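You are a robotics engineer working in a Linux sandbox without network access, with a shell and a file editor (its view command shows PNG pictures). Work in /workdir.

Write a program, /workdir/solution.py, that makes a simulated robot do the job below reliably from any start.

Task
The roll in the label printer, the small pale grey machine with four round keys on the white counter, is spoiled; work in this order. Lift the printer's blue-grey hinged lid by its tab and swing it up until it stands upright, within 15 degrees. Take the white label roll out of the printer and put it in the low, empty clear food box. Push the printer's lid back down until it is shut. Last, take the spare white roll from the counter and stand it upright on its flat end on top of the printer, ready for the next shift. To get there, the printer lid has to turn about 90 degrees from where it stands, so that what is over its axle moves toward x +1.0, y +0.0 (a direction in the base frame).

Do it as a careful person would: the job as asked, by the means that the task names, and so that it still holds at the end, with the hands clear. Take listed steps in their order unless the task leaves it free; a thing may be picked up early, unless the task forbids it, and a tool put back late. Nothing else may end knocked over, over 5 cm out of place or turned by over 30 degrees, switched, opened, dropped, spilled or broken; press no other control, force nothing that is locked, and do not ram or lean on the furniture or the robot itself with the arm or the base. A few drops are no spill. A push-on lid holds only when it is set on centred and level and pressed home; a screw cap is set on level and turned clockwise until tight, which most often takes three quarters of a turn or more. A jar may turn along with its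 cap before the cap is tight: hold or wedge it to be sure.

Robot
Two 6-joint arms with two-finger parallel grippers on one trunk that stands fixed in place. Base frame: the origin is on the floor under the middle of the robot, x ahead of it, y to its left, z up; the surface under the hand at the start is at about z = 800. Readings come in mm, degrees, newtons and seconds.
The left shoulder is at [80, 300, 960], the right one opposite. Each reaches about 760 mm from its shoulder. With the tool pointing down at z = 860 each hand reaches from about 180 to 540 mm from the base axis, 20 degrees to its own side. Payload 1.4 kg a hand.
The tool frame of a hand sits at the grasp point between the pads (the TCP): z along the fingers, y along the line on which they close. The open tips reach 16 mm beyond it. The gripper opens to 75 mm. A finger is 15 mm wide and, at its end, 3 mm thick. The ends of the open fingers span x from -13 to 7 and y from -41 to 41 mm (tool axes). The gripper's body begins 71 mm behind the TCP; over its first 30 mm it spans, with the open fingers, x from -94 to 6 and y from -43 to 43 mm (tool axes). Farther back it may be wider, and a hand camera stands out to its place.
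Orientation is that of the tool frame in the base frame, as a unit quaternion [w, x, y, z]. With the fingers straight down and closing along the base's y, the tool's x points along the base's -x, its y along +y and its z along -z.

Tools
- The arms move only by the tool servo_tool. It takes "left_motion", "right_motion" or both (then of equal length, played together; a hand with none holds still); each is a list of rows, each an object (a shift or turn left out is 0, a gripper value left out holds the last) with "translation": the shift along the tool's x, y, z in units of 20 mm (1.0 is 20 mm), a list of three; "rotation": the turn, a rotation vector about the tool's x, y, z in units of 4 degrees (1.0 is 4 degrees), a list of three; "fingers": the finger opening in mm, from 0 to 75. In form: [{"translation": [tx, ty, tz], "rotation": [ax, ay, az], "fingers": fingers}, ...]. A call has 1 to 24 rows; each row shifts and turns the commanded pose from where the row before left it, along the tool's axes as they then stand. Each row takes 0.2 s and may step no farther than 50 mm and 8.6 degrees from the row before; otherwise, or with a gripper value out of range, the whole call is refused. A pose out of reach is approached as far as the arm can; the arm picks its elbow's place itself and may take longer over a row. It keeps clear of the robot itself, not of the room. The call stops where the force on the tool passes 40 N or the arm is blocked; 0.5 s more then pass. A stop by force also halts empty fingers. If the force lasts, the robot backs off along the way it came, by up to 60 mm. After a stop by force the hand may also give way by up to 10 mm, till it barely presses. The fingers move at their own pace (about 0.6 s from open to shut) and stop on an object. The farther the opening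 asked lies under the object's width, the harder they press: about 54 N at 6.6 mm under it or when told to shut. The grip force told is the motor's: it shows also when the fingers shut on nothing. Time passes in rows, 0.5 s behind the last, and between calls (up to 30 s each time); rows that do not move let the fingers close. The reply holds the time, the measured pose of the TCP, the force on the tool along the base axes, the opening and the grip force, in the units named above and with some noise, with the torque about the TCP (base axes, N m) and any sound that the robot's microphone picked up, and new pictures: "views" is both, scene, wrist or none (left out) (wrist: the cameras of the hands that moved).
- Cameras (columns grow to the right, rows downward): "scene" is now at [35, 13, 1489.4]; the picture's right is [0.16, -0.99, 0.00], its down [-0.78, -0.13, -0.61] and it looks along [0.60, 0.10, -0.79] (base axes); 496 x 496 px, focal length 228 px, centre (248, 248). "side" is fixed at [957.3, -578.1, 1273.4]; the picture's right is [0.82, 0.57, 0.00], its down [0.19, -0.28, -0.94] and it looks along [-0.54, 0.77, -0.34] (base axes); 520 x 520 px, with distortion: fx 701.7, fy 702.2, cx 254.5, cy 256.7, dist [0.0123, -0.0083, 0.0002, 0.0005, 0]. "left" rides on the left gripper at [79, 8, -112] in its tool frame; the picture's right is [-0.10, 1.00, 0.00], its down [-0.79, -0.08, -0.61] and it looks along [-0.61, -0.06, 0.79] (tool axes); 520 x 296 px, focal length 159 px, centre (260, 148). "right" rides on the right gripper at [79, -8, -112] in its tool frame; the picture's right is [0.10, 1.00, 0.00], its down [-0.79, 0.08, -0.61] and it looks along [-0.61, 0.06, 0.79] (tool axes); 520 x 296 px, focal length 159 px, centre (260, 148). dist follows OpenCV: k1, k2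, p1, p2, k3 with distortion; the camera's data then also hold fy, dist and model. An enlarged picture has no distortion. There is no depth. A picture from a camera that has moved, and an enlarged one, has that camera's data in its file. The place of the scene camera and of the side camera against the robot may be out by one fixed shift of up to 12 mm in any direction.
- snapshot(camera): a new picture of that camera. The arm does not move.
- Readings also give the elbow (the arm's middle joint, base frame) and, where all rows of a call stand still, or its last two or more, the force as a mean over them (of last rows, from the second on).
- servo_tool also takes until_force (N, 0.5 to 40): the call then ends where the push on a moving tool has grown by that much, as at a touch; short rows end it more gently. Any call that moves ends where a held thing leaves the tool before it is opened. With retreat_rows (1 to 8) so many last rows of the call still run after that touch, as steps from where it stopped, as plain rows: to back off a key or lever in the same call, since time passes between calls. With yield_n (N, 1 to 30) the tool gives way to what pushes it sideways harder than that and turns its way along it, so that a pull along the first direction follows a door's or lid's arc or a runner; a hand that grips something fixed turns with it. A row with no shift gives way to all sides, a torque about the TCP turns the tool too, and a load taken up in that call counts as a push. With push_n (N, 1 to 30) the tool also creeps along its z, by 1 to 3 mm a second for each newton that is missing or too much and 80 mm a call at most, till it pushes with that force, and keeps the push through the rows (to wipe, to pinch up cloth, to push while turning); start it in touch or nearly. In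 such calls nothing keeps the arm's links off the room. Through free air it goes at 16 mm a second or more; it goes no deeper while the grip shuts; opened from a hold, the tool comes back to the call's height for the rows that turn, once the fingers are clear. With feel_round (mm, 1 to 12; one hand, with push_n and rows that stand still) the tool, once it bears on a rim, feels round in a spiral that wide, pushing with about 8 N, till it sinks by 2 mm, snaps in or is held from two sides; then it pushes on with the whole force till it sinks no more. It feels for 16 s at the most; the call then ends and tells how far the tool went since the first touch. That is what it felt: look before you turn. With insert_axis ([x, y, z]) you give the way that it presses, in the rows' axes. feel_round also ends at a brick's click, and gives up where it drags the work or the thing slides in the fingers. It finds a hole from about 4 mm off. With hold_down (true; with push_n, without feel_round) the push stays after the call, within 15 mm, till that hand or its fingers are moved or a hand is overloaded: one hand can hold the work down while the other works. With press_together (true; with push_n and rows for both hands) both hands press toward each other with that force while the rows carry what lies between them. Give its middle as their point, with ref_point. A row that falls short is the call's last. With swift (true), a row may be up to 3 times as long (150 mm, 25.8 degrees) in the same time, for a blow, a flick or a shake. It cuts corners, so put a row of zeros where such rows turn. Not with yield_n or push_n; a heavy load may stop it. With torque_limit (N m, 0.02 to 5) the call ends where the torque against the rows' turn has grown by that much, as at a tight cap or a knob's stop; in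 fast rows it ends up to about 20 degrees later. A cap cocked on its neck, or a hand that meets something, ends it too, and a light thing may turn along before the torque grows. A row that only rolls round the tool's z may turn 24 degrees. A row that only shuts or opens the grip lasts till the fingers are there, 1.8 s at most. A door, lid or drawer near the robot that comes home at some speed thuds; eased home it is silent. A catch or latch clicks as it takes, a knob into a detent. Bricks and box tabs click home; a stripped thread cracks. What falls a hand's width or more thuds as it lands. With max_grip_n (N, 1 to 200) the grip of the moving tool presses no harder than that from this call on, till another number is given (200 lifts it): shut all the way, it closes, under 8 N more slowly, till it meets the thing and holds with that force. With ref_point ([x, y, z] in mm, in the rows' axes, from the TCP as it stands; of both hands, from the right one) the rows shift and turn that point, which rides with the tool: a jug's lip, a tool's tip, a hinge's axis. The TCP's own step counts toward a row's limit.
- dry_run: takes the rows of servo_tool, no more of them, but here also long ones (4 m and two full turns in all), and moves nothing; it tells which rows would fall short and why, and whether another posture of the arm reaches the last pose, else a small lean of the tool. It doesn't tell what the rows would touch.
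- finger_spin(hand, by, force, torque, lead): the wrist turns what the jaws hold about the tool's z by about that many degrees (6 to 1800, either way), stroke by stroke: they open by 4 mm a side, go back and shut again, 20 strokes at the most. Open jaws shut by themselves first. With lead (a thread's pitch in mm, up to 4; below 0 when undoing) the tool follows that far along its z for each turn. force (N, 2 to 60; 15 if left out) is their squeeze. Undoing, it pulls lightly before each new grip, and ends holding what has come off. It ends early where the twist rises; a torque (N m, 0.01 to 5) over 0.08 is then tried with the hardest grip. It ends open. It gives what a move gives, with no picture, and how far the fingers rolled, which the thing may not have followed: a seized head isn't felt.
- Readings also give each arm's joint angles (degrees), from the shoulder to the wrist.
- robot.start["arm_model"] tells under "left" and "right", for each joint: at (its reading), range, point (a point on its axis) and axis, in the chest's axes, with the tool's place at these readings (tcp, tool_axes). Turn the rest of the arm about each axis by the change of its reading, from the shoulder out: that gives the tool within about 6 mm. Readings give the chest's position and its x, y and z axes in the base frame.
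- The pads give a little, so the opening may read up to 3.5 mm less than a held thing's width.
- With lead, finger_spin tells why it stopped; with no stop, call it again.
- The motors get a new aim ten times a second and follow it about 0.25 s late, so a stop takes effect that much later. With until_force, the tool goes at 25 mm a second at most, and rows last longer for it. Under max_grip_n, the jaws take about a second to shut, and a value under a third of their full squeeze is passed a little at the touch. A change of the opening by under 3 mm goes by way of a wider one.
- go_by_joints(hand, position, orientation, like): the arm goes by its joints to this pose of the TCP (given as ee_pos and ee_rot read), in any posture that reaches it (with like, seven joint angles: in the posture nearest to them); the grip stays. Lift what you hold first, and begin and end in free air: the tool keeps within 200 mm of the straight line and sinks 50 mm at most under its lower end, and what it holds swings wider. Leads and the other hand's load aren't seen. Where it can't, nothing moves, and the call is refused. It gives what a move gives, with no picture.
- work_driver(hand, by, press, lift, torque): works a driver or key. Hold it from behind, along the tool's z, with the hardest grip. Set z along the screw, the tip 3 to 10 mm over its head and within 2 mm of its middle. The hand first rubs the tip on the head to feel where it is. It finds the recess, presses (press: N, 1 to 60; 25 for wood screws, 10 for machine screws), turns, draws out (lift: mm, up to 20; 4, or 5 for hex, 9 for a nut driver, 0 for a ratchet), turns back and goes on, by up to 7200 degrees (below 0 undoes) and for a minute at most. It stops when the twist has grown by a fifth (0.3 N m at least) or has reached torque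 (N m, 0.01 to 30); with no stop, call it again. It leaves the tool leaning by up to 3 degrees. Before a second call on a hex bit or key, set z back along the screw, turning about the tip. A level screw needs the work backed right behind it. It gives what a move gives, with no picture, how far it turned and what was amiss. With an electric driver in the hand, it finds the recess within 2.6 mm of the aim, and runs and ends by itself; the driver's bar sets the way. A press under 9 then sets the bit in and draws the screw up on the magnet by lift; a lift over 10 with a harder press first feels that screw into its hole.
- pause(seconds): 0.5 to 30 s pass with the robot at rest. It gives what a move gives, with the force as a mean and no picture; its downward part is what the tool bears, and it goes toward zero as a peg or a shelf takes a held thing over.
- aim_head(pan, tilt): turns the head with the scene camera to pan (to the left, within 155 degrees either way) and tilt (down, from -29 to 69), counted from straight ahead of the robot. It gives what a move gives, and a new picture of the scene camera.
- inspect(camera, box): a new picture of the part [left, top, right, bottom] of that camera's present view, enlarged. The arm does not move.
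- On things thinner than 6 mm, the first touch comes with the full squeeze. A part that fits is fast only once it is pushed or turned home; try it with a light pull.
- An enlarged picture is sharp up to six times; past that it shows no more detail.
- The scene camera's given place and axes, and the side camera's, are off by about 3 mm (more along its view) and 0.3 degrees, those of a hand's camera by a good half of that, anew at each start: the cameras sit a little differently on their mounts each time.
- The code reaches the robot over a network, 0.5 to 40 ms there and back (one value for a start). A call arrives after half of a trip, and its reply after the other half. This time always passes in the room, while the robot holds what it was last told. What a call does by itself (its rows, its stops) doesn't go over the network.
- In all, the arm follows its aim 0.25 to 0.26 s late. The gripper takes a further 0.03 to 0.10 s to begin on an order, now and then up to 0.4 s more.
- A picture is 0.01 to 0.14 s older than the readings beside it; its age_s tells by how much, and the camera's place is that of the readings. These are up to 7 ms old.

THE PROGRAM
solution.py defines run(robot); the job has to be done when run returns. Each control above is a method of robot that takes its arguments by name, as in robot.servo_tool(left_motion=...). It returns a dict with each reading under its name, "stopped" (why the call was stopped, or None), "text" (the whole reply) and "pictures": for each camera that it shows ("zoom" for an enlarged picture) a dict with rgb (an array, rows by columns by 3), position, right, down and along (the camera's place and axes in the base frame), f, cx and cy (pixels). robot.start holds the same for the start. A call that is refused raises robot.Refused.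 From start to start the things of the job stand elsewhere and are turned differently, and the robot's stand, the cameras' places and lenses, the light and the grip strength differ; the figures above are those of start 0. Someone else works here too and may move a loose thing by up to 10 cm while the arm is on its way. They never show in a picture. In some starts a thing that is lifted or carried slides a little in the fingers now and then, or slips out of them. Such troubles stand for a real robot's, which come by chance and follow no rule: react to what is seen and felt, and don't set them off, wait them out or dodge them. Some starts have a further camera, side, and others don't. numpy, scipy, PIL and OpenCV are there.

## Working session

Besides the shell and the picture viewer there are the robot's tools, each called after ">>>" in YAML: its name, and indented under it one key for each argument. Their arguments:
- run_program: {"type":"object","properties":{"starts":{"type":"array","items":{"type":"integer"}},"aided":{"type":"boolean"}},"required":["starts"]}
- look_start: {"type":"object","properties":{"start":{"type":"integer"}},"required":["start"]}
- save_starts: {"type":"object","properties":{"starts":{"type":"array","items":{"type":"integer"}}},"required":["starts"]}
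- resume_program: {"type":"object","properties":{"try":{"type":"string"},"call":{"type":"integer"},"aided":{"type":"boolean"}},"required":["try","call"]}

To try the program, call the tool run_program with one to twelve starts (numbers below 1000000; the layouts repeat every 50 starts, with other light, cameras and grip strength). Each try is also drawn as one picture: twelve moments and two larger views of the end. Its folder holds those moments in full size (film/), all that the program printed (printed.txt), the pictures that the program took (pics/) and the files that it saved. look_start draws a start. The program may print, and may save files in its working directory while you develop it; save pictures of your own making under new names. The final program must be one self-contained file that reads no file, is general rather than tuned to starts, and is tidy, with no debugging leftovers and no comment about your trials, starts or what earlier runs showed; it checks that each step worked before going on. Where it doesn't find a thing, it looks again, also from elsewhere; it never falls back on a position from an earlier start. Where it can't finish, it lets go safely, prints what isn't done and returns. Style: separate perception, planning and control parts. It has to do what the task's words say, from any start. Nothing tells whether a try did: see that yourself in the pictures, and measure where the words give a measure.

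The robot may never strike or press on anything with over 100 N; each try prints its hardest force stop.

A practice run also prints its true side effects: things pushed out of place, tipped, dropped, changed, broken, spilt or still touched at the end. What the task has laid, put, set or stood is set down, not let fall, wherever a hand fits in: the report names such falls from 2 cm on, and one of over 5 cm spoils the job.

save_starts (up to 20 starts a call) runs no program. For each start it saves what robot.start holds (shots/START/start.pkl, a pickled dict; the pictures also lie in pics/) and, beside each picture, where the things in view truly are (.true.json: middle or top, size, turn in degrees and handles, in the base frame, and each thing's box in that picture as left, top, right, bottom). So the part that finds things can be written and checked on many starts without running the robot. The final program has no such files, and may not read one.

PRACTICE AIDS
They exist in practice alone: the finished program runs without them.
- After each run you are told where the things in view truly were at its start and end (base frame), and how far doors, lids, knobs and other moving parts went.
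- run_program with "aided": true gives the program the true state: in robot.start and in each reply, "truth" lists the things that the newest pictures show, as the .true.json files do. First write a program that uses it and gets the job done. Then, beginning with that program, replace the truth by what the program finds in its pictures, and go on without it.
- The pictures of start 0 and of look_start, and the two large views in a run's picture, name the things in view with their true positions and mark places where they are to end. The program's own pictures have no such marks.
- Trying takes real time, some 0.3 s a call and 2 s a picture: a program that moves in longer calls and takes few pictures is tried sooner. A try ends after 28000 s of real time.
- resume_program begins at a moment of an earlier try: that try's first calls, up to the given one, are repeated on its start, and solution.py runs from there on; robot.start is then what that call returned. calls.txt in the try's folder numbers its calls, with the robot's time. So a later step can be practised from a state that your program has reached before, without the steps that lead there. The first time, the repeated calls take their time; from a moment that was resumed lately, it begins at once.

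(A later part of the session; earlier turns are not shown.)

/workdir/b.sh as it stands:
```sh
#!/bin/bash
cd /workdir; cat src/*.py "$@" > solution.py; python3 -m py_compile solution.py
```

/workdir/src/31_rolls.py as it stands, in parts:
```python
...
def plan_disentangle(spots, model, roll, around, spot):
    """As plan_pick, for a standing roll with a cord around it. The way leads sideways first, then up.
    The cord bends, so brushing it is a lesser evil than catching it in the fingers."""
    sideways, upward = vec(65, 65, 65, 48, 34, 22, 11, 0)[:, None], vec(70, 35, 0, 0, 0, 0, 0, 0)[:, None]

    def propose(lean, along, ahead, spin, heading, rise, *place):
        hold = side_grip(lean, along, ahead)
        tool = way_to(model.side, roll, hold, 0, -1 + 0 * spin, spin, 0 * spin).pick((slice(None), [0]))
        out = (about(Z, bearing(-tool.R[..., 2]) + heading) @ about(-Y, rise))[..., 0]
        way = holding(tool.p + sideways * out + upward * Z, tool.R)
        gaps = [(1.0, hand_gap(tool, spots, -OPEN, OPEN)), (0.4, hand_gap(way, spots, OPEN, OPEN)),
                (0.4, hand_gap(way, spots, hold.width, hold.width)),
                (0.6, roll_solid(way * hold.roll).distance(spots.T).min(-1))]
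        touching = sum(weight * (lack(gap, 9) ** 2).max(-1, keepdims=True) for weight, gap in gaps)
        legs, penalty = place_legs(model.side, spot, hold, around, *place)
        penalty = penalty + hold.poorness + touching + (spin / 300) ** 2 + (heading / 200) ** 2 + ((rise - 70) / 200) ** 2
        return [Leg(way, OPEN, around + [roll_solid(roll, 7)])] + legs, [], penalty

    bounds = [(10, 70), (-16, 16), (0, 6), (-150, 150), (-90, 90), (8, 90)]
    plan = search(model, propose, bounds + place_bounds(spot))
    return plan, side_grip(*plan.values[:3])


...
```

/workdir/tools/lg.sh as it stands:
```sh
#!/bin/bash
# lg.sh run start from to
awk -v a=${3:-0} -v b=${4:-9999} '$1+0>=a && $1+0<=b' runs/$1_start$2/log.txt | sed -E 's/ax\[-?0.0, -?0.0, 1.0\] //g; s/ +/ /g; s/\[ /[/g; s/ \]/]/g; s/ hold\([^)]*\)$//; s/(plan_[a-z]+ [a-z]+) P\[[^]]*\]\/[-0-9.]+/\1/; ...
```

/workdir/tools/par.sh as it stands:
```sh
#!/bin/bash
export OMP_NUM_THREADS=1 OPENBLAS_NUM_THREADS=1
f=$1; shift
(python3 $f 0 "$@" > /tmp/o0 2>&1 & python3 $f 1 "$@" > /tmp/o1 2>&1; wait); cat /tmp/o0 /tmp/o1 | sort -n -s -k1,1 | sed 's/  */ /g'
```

View /workdir/view/a.png

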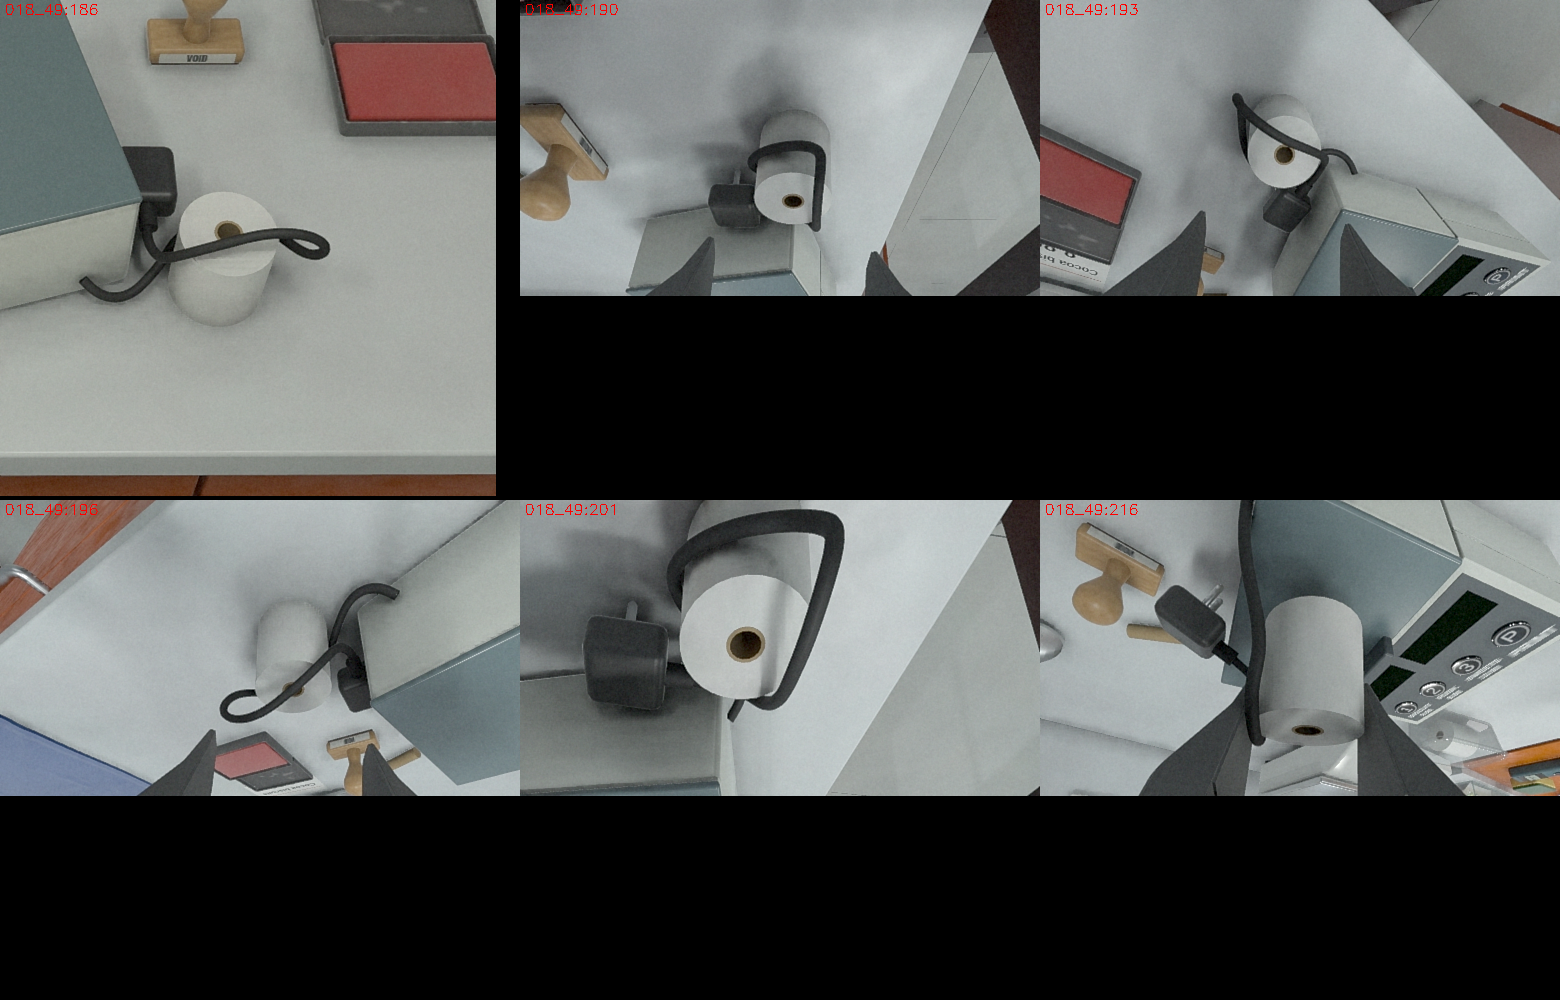

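View /workdir/view/b.png

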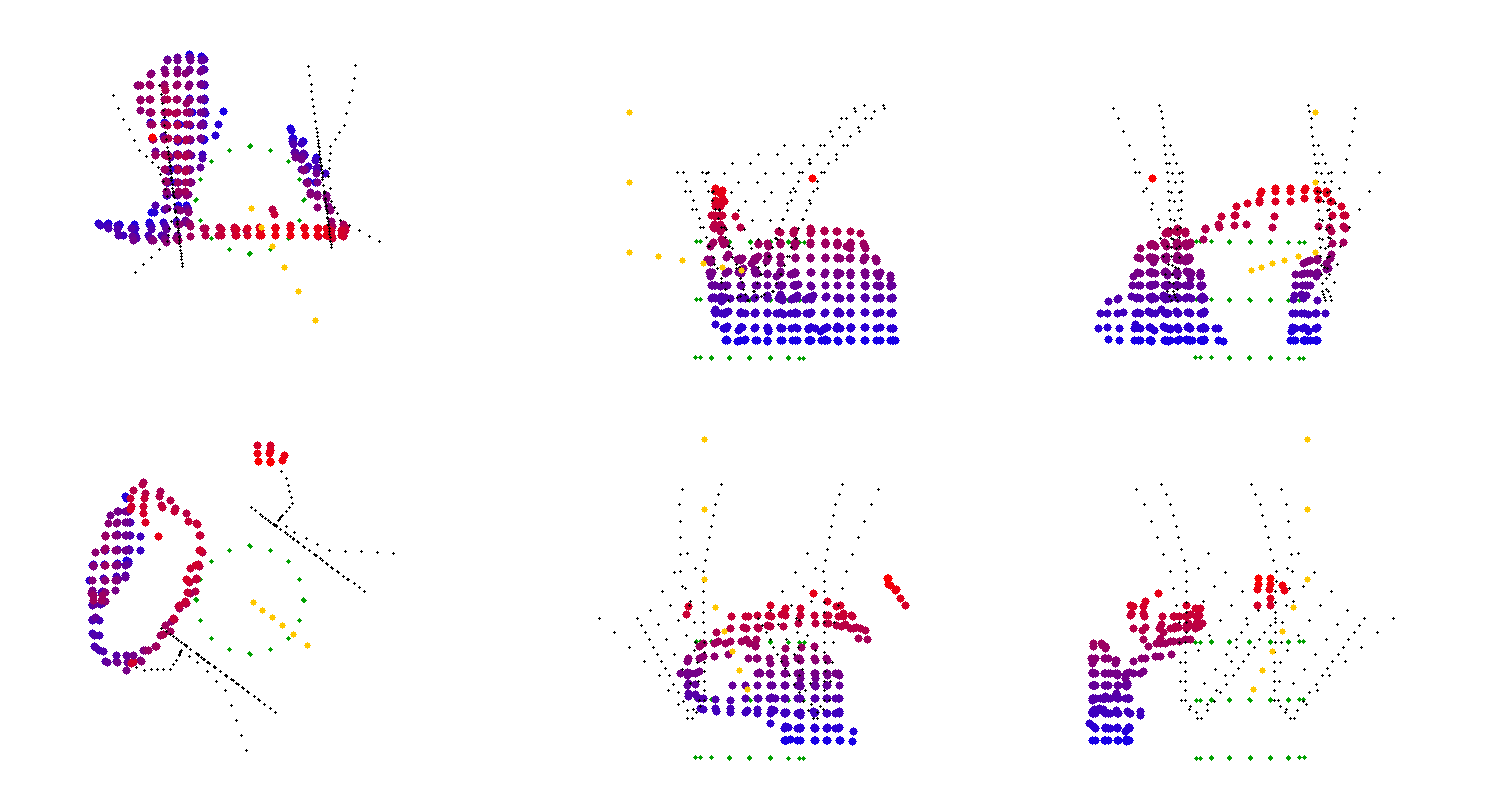

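```bash
cd /workdir; python3 - <<'E'
p='src/31_rolls.py'; s=open(p).read()
s=s.replace("bounds = [(10, 70), (-16, 16), (0, 6), (-150, 150), (-90, 90), (8, 90)]","bounds = [(2, 70), (-16, 24), (-6, 6), (-150, 150), (-180, 180), (8, 90)]")
open(p,'w').write(s)
E
python3 tools/t_dis.py
```

```text
49 left 570 0.51 8.77 [ 31.8  24.   -3.6 -51.7   2.1   8.   -1.1 -14.9  75.4  -0.2  10.4   0.3] 19.3
  pinch [-10.5] in [47.6 31.9 25.6  8.8 -1.9 -2.5 -2.9 -3.1] out [47.6 31.9 25.6  8.7 -0.9 -2.8 -4.5 -6.2] roll [19.8 19.8 21.4  6.1  2.6 -1.6 -0.5  1.1]
49 right 570 0.32 7.37 [ 29.2  23.6  -4.2  23.1  14.6  11.5  -5.   -8.8  13.1  -0.7 -29.    0.5] 18.9
  pinch [-8.3] in [48.3 29.4 21.6  6.7 -1.2 -2.5 -3.6 -2.6] out [48.3 29.4 21.5  5.2 -2.6 -3.2 -3.9 -6. ] roll [16.8 16.8 19.   6.6  0.8  2.6 -0.6  1.1]
44 left 255 0.85 14.74 [ 66.3  24.    4.6  -3.7  30.7  34.9   3.6   0.4  -7.5  -0.7 -30.2   0.7] 9.4
  pinch [-18.6] in [49.  30.8  5.6 -1.1 -1.4 -1.1 -1.  -6.4] out [49.6 30.8  9.7  4.2 -1.7 -1.3 -1.9 -6.4] roll [34.3 13.8  8.7  4.   2.9  1.3  0.7  3.4]
44 right 255 0.04 0.3 [ 45.3   6.1   0.1 -54.5  -3.5  61.5   0.3  -0.8  21.3  -0.9  18.3   0.4] 9.3
  pinch [9.2] in [83.4 58.8 40.6 29.7 23.8 18.6 13.9  9.2] out [83.4 58.8 40.6 29.7 23.8 18.6 13.9  9.2] roll [62.  38.2 29.3 21.5 15.3 10.   5.3  3.4]
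```

View /workdir/view/a.png

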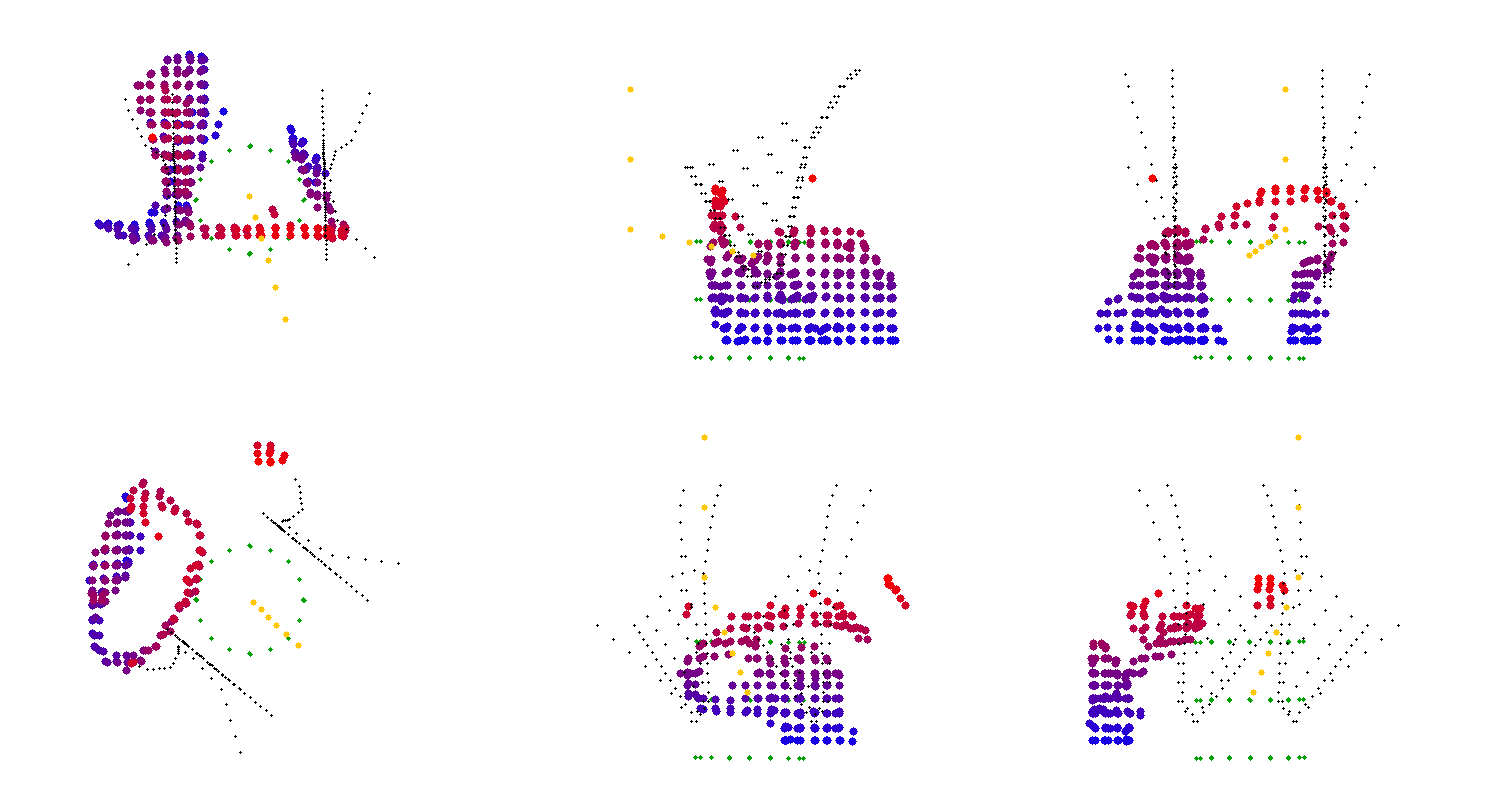

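```bash
cd /workdir; time tools/par.sh tools/mock.py "[13,33,49,0,5,8]" old | cut -c1-330; ./b.sh dev/trace.py
```

```text
0 Looking again: the left arm was stopped: the held thing left the tool. | Looking again: the left arm has no room or reach for its next move. | Looking again: the left arm has no room or reach for its next move. | Looking again: the left arm has no room or reach for its next move. | Looking again: the left arm has no room or re
5 Looking again: the left arm was stopped: the held thing left the tool. | Done. grips 3 cpu 63 robot 255 moved 0 pick:l.1 pick:r.1 lift:l.2 lift:r.2 cage:l.0 lift:r.2 cage:l.0 pick:l.2 pick:l.2 pick:l.0 place:l.0 place:l.0 cage:l.0 cage:r.0 cage:l.0 press:l.0 pick:r.0 place:r.0 place:r.0
8 Looking again: the left arm was stopped: the held thing left the tool. | Done. grips 3 cpu 95 robot 216 moved 0 pick:l.0 pick:r.1 lift:l.2 lift:r.2 lift:l.2 pick:l.0 pick:l.0 pick:l.0 place:l.0 place:l.0 cage:l.0 cage:r.0 cage:l.0 press:l.0 pick:r.0 place:r.0 place:r.0
13 rolls {'old': (array([732.4, 148.3, 829. ]), array([141.9, 160.9, -56. ])), 'spare': (array([ 546., -273., 829.]), array([ 174.9, -298.7, -56. ]))} box [552. 287. 800.]
13 Looking again: the left arm was stopped: the held thing left the tool. | Stopped: the old roll is not to be seen. Not done: putting the old roll in the box; shutting the lid; leaving the printer in its place; standing the spare roll on the printer. grips 1 cpu 35 robot 241 moved 65 pick:l2.8 pick:r3.4 slide:l.3 slide:r.6 drag
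33 Looking again: the right arm was stopped: the held thing left the tool. | Done. grips 3 cpu 103 robot 315 moved 0 pick:l2.7 pick:r.6 slide:l.2 slide:r.1 drag:l.0 drag:r.0 drag:r.0 pick:l2.5 pick:r.1 lift:l.1 lift:r.1 cage:l.2 lift:r.1 cage:l.2 pick:l2.2 pick:r1.2 pick:l2.8 pick:l2.8 pick:r.3 pick:r.3 pick:l.2 place:l.0 place:
49 Looking again: the left arm was stopped: the held thing left the tool. | Done. grips 3 cpu 62 robot 212 moved 0 pick:l.0 pick:r1.5 lift:l.1 lift:r4.1 lift:l.1 pick:l.0 pick:l.0 pick:l3.2 pick:l.2 place:l.1 place:l.1 cage:l.0 cage:r.0 cage:r.0 press:r.0 pick:r.0 place:r.0 place:r.0
real	7m4.497s
user	8m15.406s
sys	0m5.580s
```

```bash
cd /workdir; cat /tmp/o0 /tmp/o1 | grep -E '^0 ' | sed 's/Looking again: the left arm has no room or reach for its next move. |//g'
```

```text
0 Looking again: the left arm was stopped: the held thing left the tool. |     Looking again: the left arm has no room or reac grips 1 cpu 226 robot 138 moved 0 pick:l.0 pick:r1.0 lift:l.2 lift:r.1 cage:r.0 lift:l.2 cage:r.0 pick:l.1 pick:l.1 pick:l2.3 pick:l2.7 pick:r4.0 pick:r4.4 pick:l2.2 pick:l2.8 pick:l2.2 pick:r3.9 pick:r4.1 pick:r3.9 pick:l2.3 pick:l2.7 pick:r4.0 pick:r4.4 pick:l2.2 pick:l2.8 pick:l2.2 pick:r3.9 pick:r4.1 pick:r3.9 pick:l2.3 pick:l2.7 pick:r4.0 pick:r4.4 pick:l2.2 pick:l2.8 pick:l2.2 pick:r3.9 pick:r4.1 pick:r3.9 pick:l2.3 pick:l2.7 pick:r4.0 pick:r4.4 pick:l2.2 pick:l2.8 pick:l2.2 pick:r3.9 pick:r4.1 pick:r3.9 pick:l2.3 pick:l2.7 pick:r4.0 pick:r4.4 pick:l2.2 pick:l2.8 pick:l2.2 pick:r3.9 pick:r4.1 pick:r3.9
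```

>>> run_program:
  starts: [49,24,42,99]
  aided: true

```text
start 49: the program ran to its end; ended at 423 s after 202 calls; force stops 0; side effects: none; picture: runs/019_start49/film.png
truly, at the start (base frame, mm): printer lid middle [492.0, -6.0, 889.0], turned to -0.0 degrees (shut 0.0, open 105.0); sample box middle [578.0, 365.0, 830.0], turned 105.0 degrees; label roll middle [423.0, -134.0, 829.0], turned 23.0 degrees; label printer middle [475.0, 56.0, 842.0], turned -165.0 degrees; label printer cord middle [423.0, -126.0, 842.0]; sweets price key middle [441.0, 109.0, 887.0], slid to -0.0 (shut 0.0, open 2.0); rusk price key middle [477.0, 118.0, 887.0], slid to -0.0 (shut 0.0, open 2.0); print key middle [405.0, 99.0, 887.0], slid to -0.0 (shut 0.0, open 2.0); ink pad middle [600.0, -280.0, 808.0], turned -90.0 degrees; biscuit price key middle [514.0, 128.0, 887.0], slid to -0.0 (shut 0.0, open 2.0); label printer plug middle [475.0, -94.0, 821.0], turned -91.0 degrees; rubber stamp middle [600.0, -140.0, 839.0], turned -90.0 degrees; left counter drawer middle [520.0, 210.0, 645.0], slid to 0.0 (shut 0.0, open 380.0); shop scale tare button middle [696.0, 310.0, 864.0], slid to -0.0 (shut 0.0, open 2.0); old price card middle [697.0, -290.0, 800.0], turned -90.0 degrees; right counter drawer middle [520.0, -470.0, 645.0], slid to 0.0 (shut 0.0, open 380.0)
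truly, at the end (base frame, mm): printer lid middle [492.0, -6.0, 889.0], turned to -0.0 degrees (shut 0.0, open 105.0); label roll middle [572.0, 365.0, 831.0], turned 15.0 degrees; sample box middle [578.0, 365.0, 830.0], turned 105.0 degrees; label roll middle [476.0, -11.0, 919.0], turned 47.0 degrees; label printer middle [475.0, 56.0, 842.0], turned -165.0 degrees; microfibre cloth middle [521.0, -631.0, 803.0], its own corners [[355.0, -461.0, 803.0], [353.0, -785.0, 804.0], [676.0, -793.0, 803.0], [678.0, -470.0, 805.0]], 100% lying open; label printer cord middle [431.0, -129.0, 831.0]; print key middle [405.0, 99.0, 887.0], slid to -0.0 (shut 0.0, open 2.0); scan key middle [515.0, 710.0, 829.0], slid to -0.0 (shut 0.0, open 2.0); sweets price key middle [441.0, 109.0, 887.0], slid to -0.0 (shut 0.0, open 2.0); ink pad middle [600.0, -280.0, 808.0], turned -90.0 degrees; rusk price key middle [477.0, 118.0, 887.0], slid to -0.0 (shut 0.0, open 2.0); price checker middle [530.0, 710.0, 814.0], turned -90.0 degrees; biscuit price key middle [514.0, 128.0, 887.0], slid to -0.0 (shut 0.0, open 2.0)
truly, parts that move: printer lid turns from 0 (shut) to 105 (open) degrees: -0 at the start, -0 to 89.6 on the way, -0 at the end; sweets price key slides from 0 (shut) to 2 (open) mm: -0 at the start, -0 to -0 on the way, -0 at the end; rusk price key slides from 0 (shut) to 2 (open) mm: -0 at the start, -0 to -0 on the way, -0 at the end; print key slides from 0 (shut) to 2 (open) mm: -0 at the start, -0 to -0 on the way, -0 at the end; biscuit price key slides from 0 (shut) to 2 (open) mm: -0 at the start, -0 to -0 on the way, -0 at the end; left counter drawer slides from 0 (shut) to 380 (open) mm: 0 at the start, 0 to 0 on the way, 0 at the end; shop scale tare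 button slides from 0 (shut) to 2 (open) mm: -0 at the start, -0 to -0 on the way, -0 at the end; right counter drawer slides from 0 (shut) to 380 (open) mm: 0 at the start, 0 to 0 on the way, 0 at the end
Done.

start 24: the program ran to its end; ended at 411 s after 187 calls; force stops 0; side effects: none; picture: runs/019_start24/film.png
truly, at the start (base frame, mm): printer lid middle [497.0, 101.0, 889.0], turned to -0.0 degrees (shut 0.0, open 105.0); sample box middle [456.0, 305.0, 830.0], turned 172.0 degrees; label roll middle [468.0, -286.0, 829.0], turned -168.0 degrees; label printer middle [461.0, 48.0, 842.0], turned -34.0 degrees; ink pad middle [600.0, -330.0, 808.0], turned -90.0 degrees; rubber stamp middle [600.0, -190.0, 839.0], turned -90.0 degrees; biscuit price key middle [381.0, 30.0, 887.0], slid to -0.0 (shut 0.0, open 2.0); print key middle [474.0, -33.0, 887.0], slid to -0.0 (shut 0.0, open 2.0); sweets price key middle [443.0, -12.0, 887.0], slid to -0.0 (shut 0.0, open 2.0); rusk price key middle [412.0, 9.0, 887.0], slid to -0.0 (shut 0.0, open 2.0); shop scale tare button middle [696.0, 260.0, 864.0], slid to -0.0 (shut 0.0, open 2.0); left counter drawer middle [520.0, 160.0, 645.0], slid to 0.0 (shut 0.0, open 380.0); old price card middle [697.0, -340.0, 800.0], turned -90.0 degrees; empty roll core middle [675.0, -145.0, 808.0], turned -150.0 degrees; right counter drawer middle [520.0, -520.0, 645.0], slid to 0.0 (shut 0.0, open 380.0); scan key middle [515.0, 660.0, 829.0], slid to -0.0 (shut 0.0, open 2.0)
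truly, at the end (base frame, mm): printer lid middle [497.0, 101.0, 889.0], turned to -0.0 degrees (shut 0.0, open 105.0); label roll middle [453.0, 307.0, 831.0], turned -106.0 degrees; sample box middle [456.0, 305.0, 830.0], turned 171.0 degrees; label roll middle [495.0, 104.0, 919.0], turned -126.0 degrees; label printer middle [461.0, 48.0, 842.0], turned -34.0 degrees; scan key middle [515.0, 660.0, 829.0], slid to -0.0 (shut 0.0, open 2.0); price checker middle [530.0, 660.0, 814.0], turned -90.0 degrees; ink pad middle [600.0, -330.0, 808.0], turned -90.0 degrees; microfibre cloth middle [521.0, -681.0, 803.0], its own corners [[355.0, -511.0, 803.0], [353.0, -835.0, 804.0], [676.0, -843.0, 803.0], [678.0, -520.0, 805.0]], 100% lying open
truly, parts that move: printer lid turns from 0 (shut) to 105 (open) degrees: -0 at the start, -0 to 89.2 on the way, -0 at the end; biscuit price key slides from 0 (shut) to 2 (open) mm: -0 at the start, -0 to -0 on the way, -0 at the end; print key slides from 0 (shut) to 2 (open) mm: -0 at the start, -0 to -0 on the way, -0 at the end; sweets price key slides from 0 (shut) to 2 (open) mm: -0 at the start, -0 to -0 on the way, -0 at the end; rusk price key slides from 0 (shut) to 2 (open) mm: -0 at the start, -0 to -0 on the way, -0 at the end; shop scale tare button slides from 0 (shut) to 2 (open) mm: -0 at the start, -0 to -0 on the way, -0 at the end; left counter drawer slides from 0 (shut) to 380 (open) mm: 0 at the start, 0 to 0 on the way, 0 at the end; right counter drawer slides from 0 (shut) to 380 (open) mm: 0 at the start, 0 to 0 on the way, 0 at the end
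Done.

start 42: the program ran to its end; ended at 371 s after 178 calls; force stops 0; side effects: none; picture: runs/019_start42/film.png
truly, at the start (base frame, mm): printer lid middle [543.0, -30.0, 889.0], turned to -0.0 degrees (shut 0.0, open 105.0); sample box middle [506.0, 322.0, 830.0], turned 127.0 degrees; label roll middle [422.0, -305.0, 829.0], turned -177.0 degrees; label printer middle [486.0, 0.0, 842.0], turned -118.0 degrees; label printer plug middle [537.0, -189.0, 820.0], turned -91.0 degrees; label printer cord middle [507.0, -145.0, 815.0]; biscuit price key middle [460.0, 77.0, 887.0], slid to -0.0 (shut 0.0, open 2.0); ink pad middle [650.0, -330.0, 808.0], turned -90.0 degrees; rusk price key middle [442.0, 44.0, 887.0], slid to -0.0 (shut 0.0, open 2.0); print key middle [407.0, -22.0, 887.0], slid to -0.0 (shut 0.0, open 2.0); rubber stamp middle [650.0, -190.0, 839.0], turned -90.0 degrees; sweets price key middle [425.0, 11.0, 887.0], slid to -0.0 (shut 0.0, open 2.0); left counter drawer middle [570.0, 160.0, 645.0], slid to 0.0 (shut 0.0, open 380.0); shop scale tare button middle [746.0, 260.0, 864.0], slid to -0.0 (shut 0.0, open 2.0); old price card middle [747.0, -340.0, 800.0], turned -90.0 degrees; right counter drawer middle [570.0, -520.0, 645.0], slid to 0.0 (shut 0.0, open 380.0)
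truly, at the end (base frame, mm): printer lid middle [543.0, -30.0, 889.0], turned to -0.0 degrees (shut 0.0, open 105.0); label roll middle [507.0, 325.0, 831.0], turned -136.0 degrees; sample box middle [506.0, 322.0, 830.0], turned 127.0 degrees; label roll middle [538.0, -35.0, 919.0], turned -151.0 degrees; label printer middle [486.0, 0.0, 842.0], turned -118.0 degrees; scan key middle [565.0, 660.0, 829.0], slid to -0.0 (shut 0.0, open 2.0); label printer plug middle [537.0, -189.0, 820.0], turned -91.0 degrees; biscuit price key middle [460.0, 77.0, 887.0], slid to -0.0 (shut 0.0, open 2.0); microfibre cloth middle [571.0, -681.0, 803.0], its own corners [[405.0, -511.0, 803.0], [403.0, -835.0, 804.0], [726.0, -843.0, 803.0], [728.0, -520.0, 805.0]], 100% lying open; price checker middle [580.0, 660.0, 814.0], turned -90.0 degrees
truly, parts that move: printer lid turns from 0 (shut) to 105 (open) degrees: -0 at the start, -0 to 90.3 on the way, -0 at the end; biscuit price key slides from 0 (shut) to 2 (open) mm: -0 at the start, -0 to -0 on the way, -0 at the end; rusk price key slides from 0 (shut) to 2 (open) mm: -0 at the start, -0 to -0 on the way, -0 at the end; print key slides from 0 (shut) to 2 (open) mm: -0 at the start, -0 to -0 on the way, -0 at the end; sweets price key slides from 0 (shut) to 2 (open) mm: -0 at the start, -0 to -0 on the way, -0 at the end; left counter drawer slides from 0 (shut) to 380 (open) mm: 0 at the start, 0 to 0 on the way, 0 at the end; shop scale tare button slides from 0 (shut) to 2 (open) mm: -0 at the start, -0 to -0 on the way, -0 at the end; right counter drawer slides from 0 (shut) to 380 (open) mm: 0 at the start, 0 to 0 on the way, 0 at the end
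Done.

start 99: the program ran to its end; ended at 408 s after 190 calls; force stops 0; side effects: none; picture: runs/019_start99/film.png
truly, at the start (base frame, mm): printer lid middle [492.0, -6.0, 889.0], turned to -0.0 degrees (shut 0.0, open 105.0); sample box middle [578.0, 365.0, 830.0], turned 105.0 degrees; label roll middle [423.0, -134.0, 829.0], turned 23.0 degrees; label printer middle [475.0, 56.0, 842.0], turned -165.0 degrees; label printer cord middle [423.0, -126.0, 842.0]; sweets price key middle [441.0, 109.0, 887.0], slid to -0.0 (shut 0.0, open 2.0); rusk price key middle [477.0, 118.0, 887.0], slid to -0.0 (shut 0.0, open 2.0); ink pad middle [600.0, -280.0, 808.0], turned -90.0 degrees; print key middle [405.0, 99.0, 887.0], slid to -0.0 (shut 0.0, open 2.0); biscuit price key middle [514.0, 128.0, 887.0], slid to -0.0 (shut 0.0, open 2.0); label printer plug middle [475.0, -94.0, 821.0], turned -91.0 degrees; rubber stamp middle [600.0, -140.0, 839.0], turned -90.0 degrees; left counter drawer middle [520.0, 210.0, 645.0], slid to 0.0 (shut 0.0, open 380.0); shop scale tare button middle [696.0, 310.0, 864.0], slid to -0.0 (shut 0.0, open 2.0); old price card middle [697.0, -290.0, 800.0], turned -90.0 degrees; right counter drawer middle [520.0, -470.0, 645.0], slid to 0.0 (shut 0.0, open 380.0)
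truly, at the end (base frame, mm): printer lid middle [492.0, -6.0, 889.0], turned to -0.0 degrees (shut 0.0, open 105.0); label roll middle [579.0, 363.0, 831.0], turned 15.0 degrees; sample box middle [578.0, 365.0, 830.0], turned 105.0 degrees; label roll middle [473.0, -12.0, 919.0], turned 49.0 degrees; label printer middle [475.0, 56.0, 842.0], turned -165.0 degrees; microfibre cloth middle [521.0, -631.0, 803.0], its own corners [[355.0, -461.0, 803.0], [353.0, -785.0, 804.0], [676.0, -793.0, 803.0], [678.0, -470.0, 805.0]], 100% lying open; label printer cord middle [436.0, -129.0, 835.0]; print key middle [405.0, 99.0, 887.0], slid to -0.0 (shut 0.0, open 2.0); sweets price key middle [441.0, 109.0, 887.0], slid to -0.0 (shut 0.0, open 2.0); ink pad middle [600.0, -280.0, 808.0], turned -90.0 degrees; rusk price key middle [477.0, 118.0, 887.0], slid to -0.0 (shut 0.0, open 2.0); price checker middle [530.0, 710.0, 814.0], turned -90.0 degrees; biscuit price key middle [514.0, 128.0, 887.0], slid to -0.0 (shut 0.0, open 2.0)
truly, parts that move: printer lid turns from 0 (shut) to 105 (open) degrees: -0 at the start, -0 to 88.4 on the way, -0 at the end; sweets price key slides from 0 (shut) to 2 (open) mm: -0 at the start, -0 to -0 on the way, -0 at the end; rusk price key slides from 0 (shut) to 2 (open) mm: -0 at the start, -0 to -0 on the way, -0 at the end; print key slides from 0 (shut) to 2 (open) mm: -0 at the start, -0 to -0 on the way, -0 at the end; biscuit price key slides from 0 (shut) to 2 (open) mm: -0 at the start, -0 to -0 on the way, -0 at the end; left counter drawer slides from 0 (shut) to 380 (open) mm: 0 at the start, 0 to 0 on the way, 0 at the end; shop scale tare button slides from 0 (shut) to 2 (open) mm: -0 at the start, -0 to -0 on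 the way, -0 at the end; right counter drawer slides from 0 (shut) to 380 (open) mm: 0 at the start, 0 to 0 on the way, 0 at the end
Done.
```

```bash
cd /workdir; tools/lg.sh 019 49 150 210 | grep -v find_box | cut -c1-200 | head -50; ls runs/019_start49/v*.pkl | tail -14 | xargs -n1 basename | tr '\n' ' '
```

```text
150 fit_roll P[413.2 -137.3 831.5]/0.0 -> m([413.2 -137.4 831.5] h0 0.68) 
154 fit_roll P[413.2 -137.3 831.5]/0.0 -> m([411.8 -137.6 827.6] h0 0.74) 
157 fit_roll P[413.2 -137.3 831.5]/0.0 -> m([411.6 -137.7 827.8] h0 0.36) 
160 fit_roll P[413.2 -137.3 831.5]/0.0 -> m([412.4 -137.9 827.5] h0 0.56) 
161 -> 590pts
161 choose_pick spare
161 plan_disentangle 590pts right P[413.2 -137.3 831.5]/0.0 -> plan(right strain 0.79 cost 6.85 [28. 24. -2.9 11. 8.8 9. -3.5 -18.6 -53.5 -1. 7.8 1.]) hold([10.9 0. 19.8]
161 plan_disentangle 590pts left P[413.2 -137.3 831.5]/0.0 -> plan(left strain 0.74 cost 8.71 [31.4 24. -5.9 -53.2 3.3 8. -7.9 -11.4 77. -0.5 -17.9 0.8]) hold([14.5 0. 17
161 approach_roll spare
164 fit_roll P[413.2 -137.3 831.5]/0.0 -> m([410.6 -138.2 829.1] h0 0.44) 
177 . enter r at [410.6 -140.7 854.2] miss [-0.3 -2.6 0.1] trim [6.1 6.8 -1.] F [-5. -3. 1.] w 74.5
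178 . grip r at [412.8 -139. 853.7] miss [1.9 -0.9 -0.3] trim [6.1 6.8 -1.] F [-4. -4. 1.] w 54.0
179 TRUE label roll [([357, -161, 897], 24, 2)]
179 put_on_lid right
179 plan_place right hold([10.9 0. 19.8]) -> plan(right strain 0.06 cost 0.10 [0.2 -18.4 -20.9 -1. 1. 0.5]) 
180 TRUE label roll [([464, -19, 978], 44, 1)]
182 TRUE label roll [([572, 365, 831], 15, 90)]
182 fit_held_roll P[454.6 -24.4 1003.1]/-146.3 P[10.9 0. 19.8]/180.0 -> m([11.8 1.2 24.6] ax[0.48, 0.02, 0.88] h179 0.84) 
182 confirm_printer 
183 fit_panel -> fit(P[455. 92.6 885.]/-74.7 0.89) 
183 set_down right
183 plan_place right hold([11.8 1.2 24.6]) -> plan(right strain 0.05 cost 0.08 [0.2 -17.4 26.8 -0.8 -2.2 0.5]) 
184 TRUE label roll [([464, -19, 980], 46, 1)]
192 TRUE label roll [([476, -10, 923], 47, 1)]
192 . enter r at [467. -16.9 947.9] miss [1.3 -0.1 5.6] trim [3.2 1.5 2.5] F [0. 0. 1.] w 54.0
193 TRUE label roll [([476, -11, 919], 47, 0)]
194 stand_back 
196 find_printer 
197 fit_panel -> fit(P[454.9 92.6 885.]/-74.7 0.89) 
197 lid_angle P[454.9 92.6 885.]/-74.7 -> 0.00 1.54 
198 TRUE label roll [([572, 365, 831], 15, 90)]
201 find_roll spare
202 find_rolls 70 -> m([469. -14.6 918.1] h0 1.00) m([472. -14.6 915.3] h0 1.00) m([474.9 -14.4 911.3] h-0 1.00) 
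202 END robot time 417.2 real 937 cpu 172
v149.pkl v150.pkl v154.pkl v157.pkl v160.pkl v164.pkl v182.pkl v183.pkl v197.pkl v198.pkl v199.pkl v200.pkl v201.pkl v202.pkl 
```

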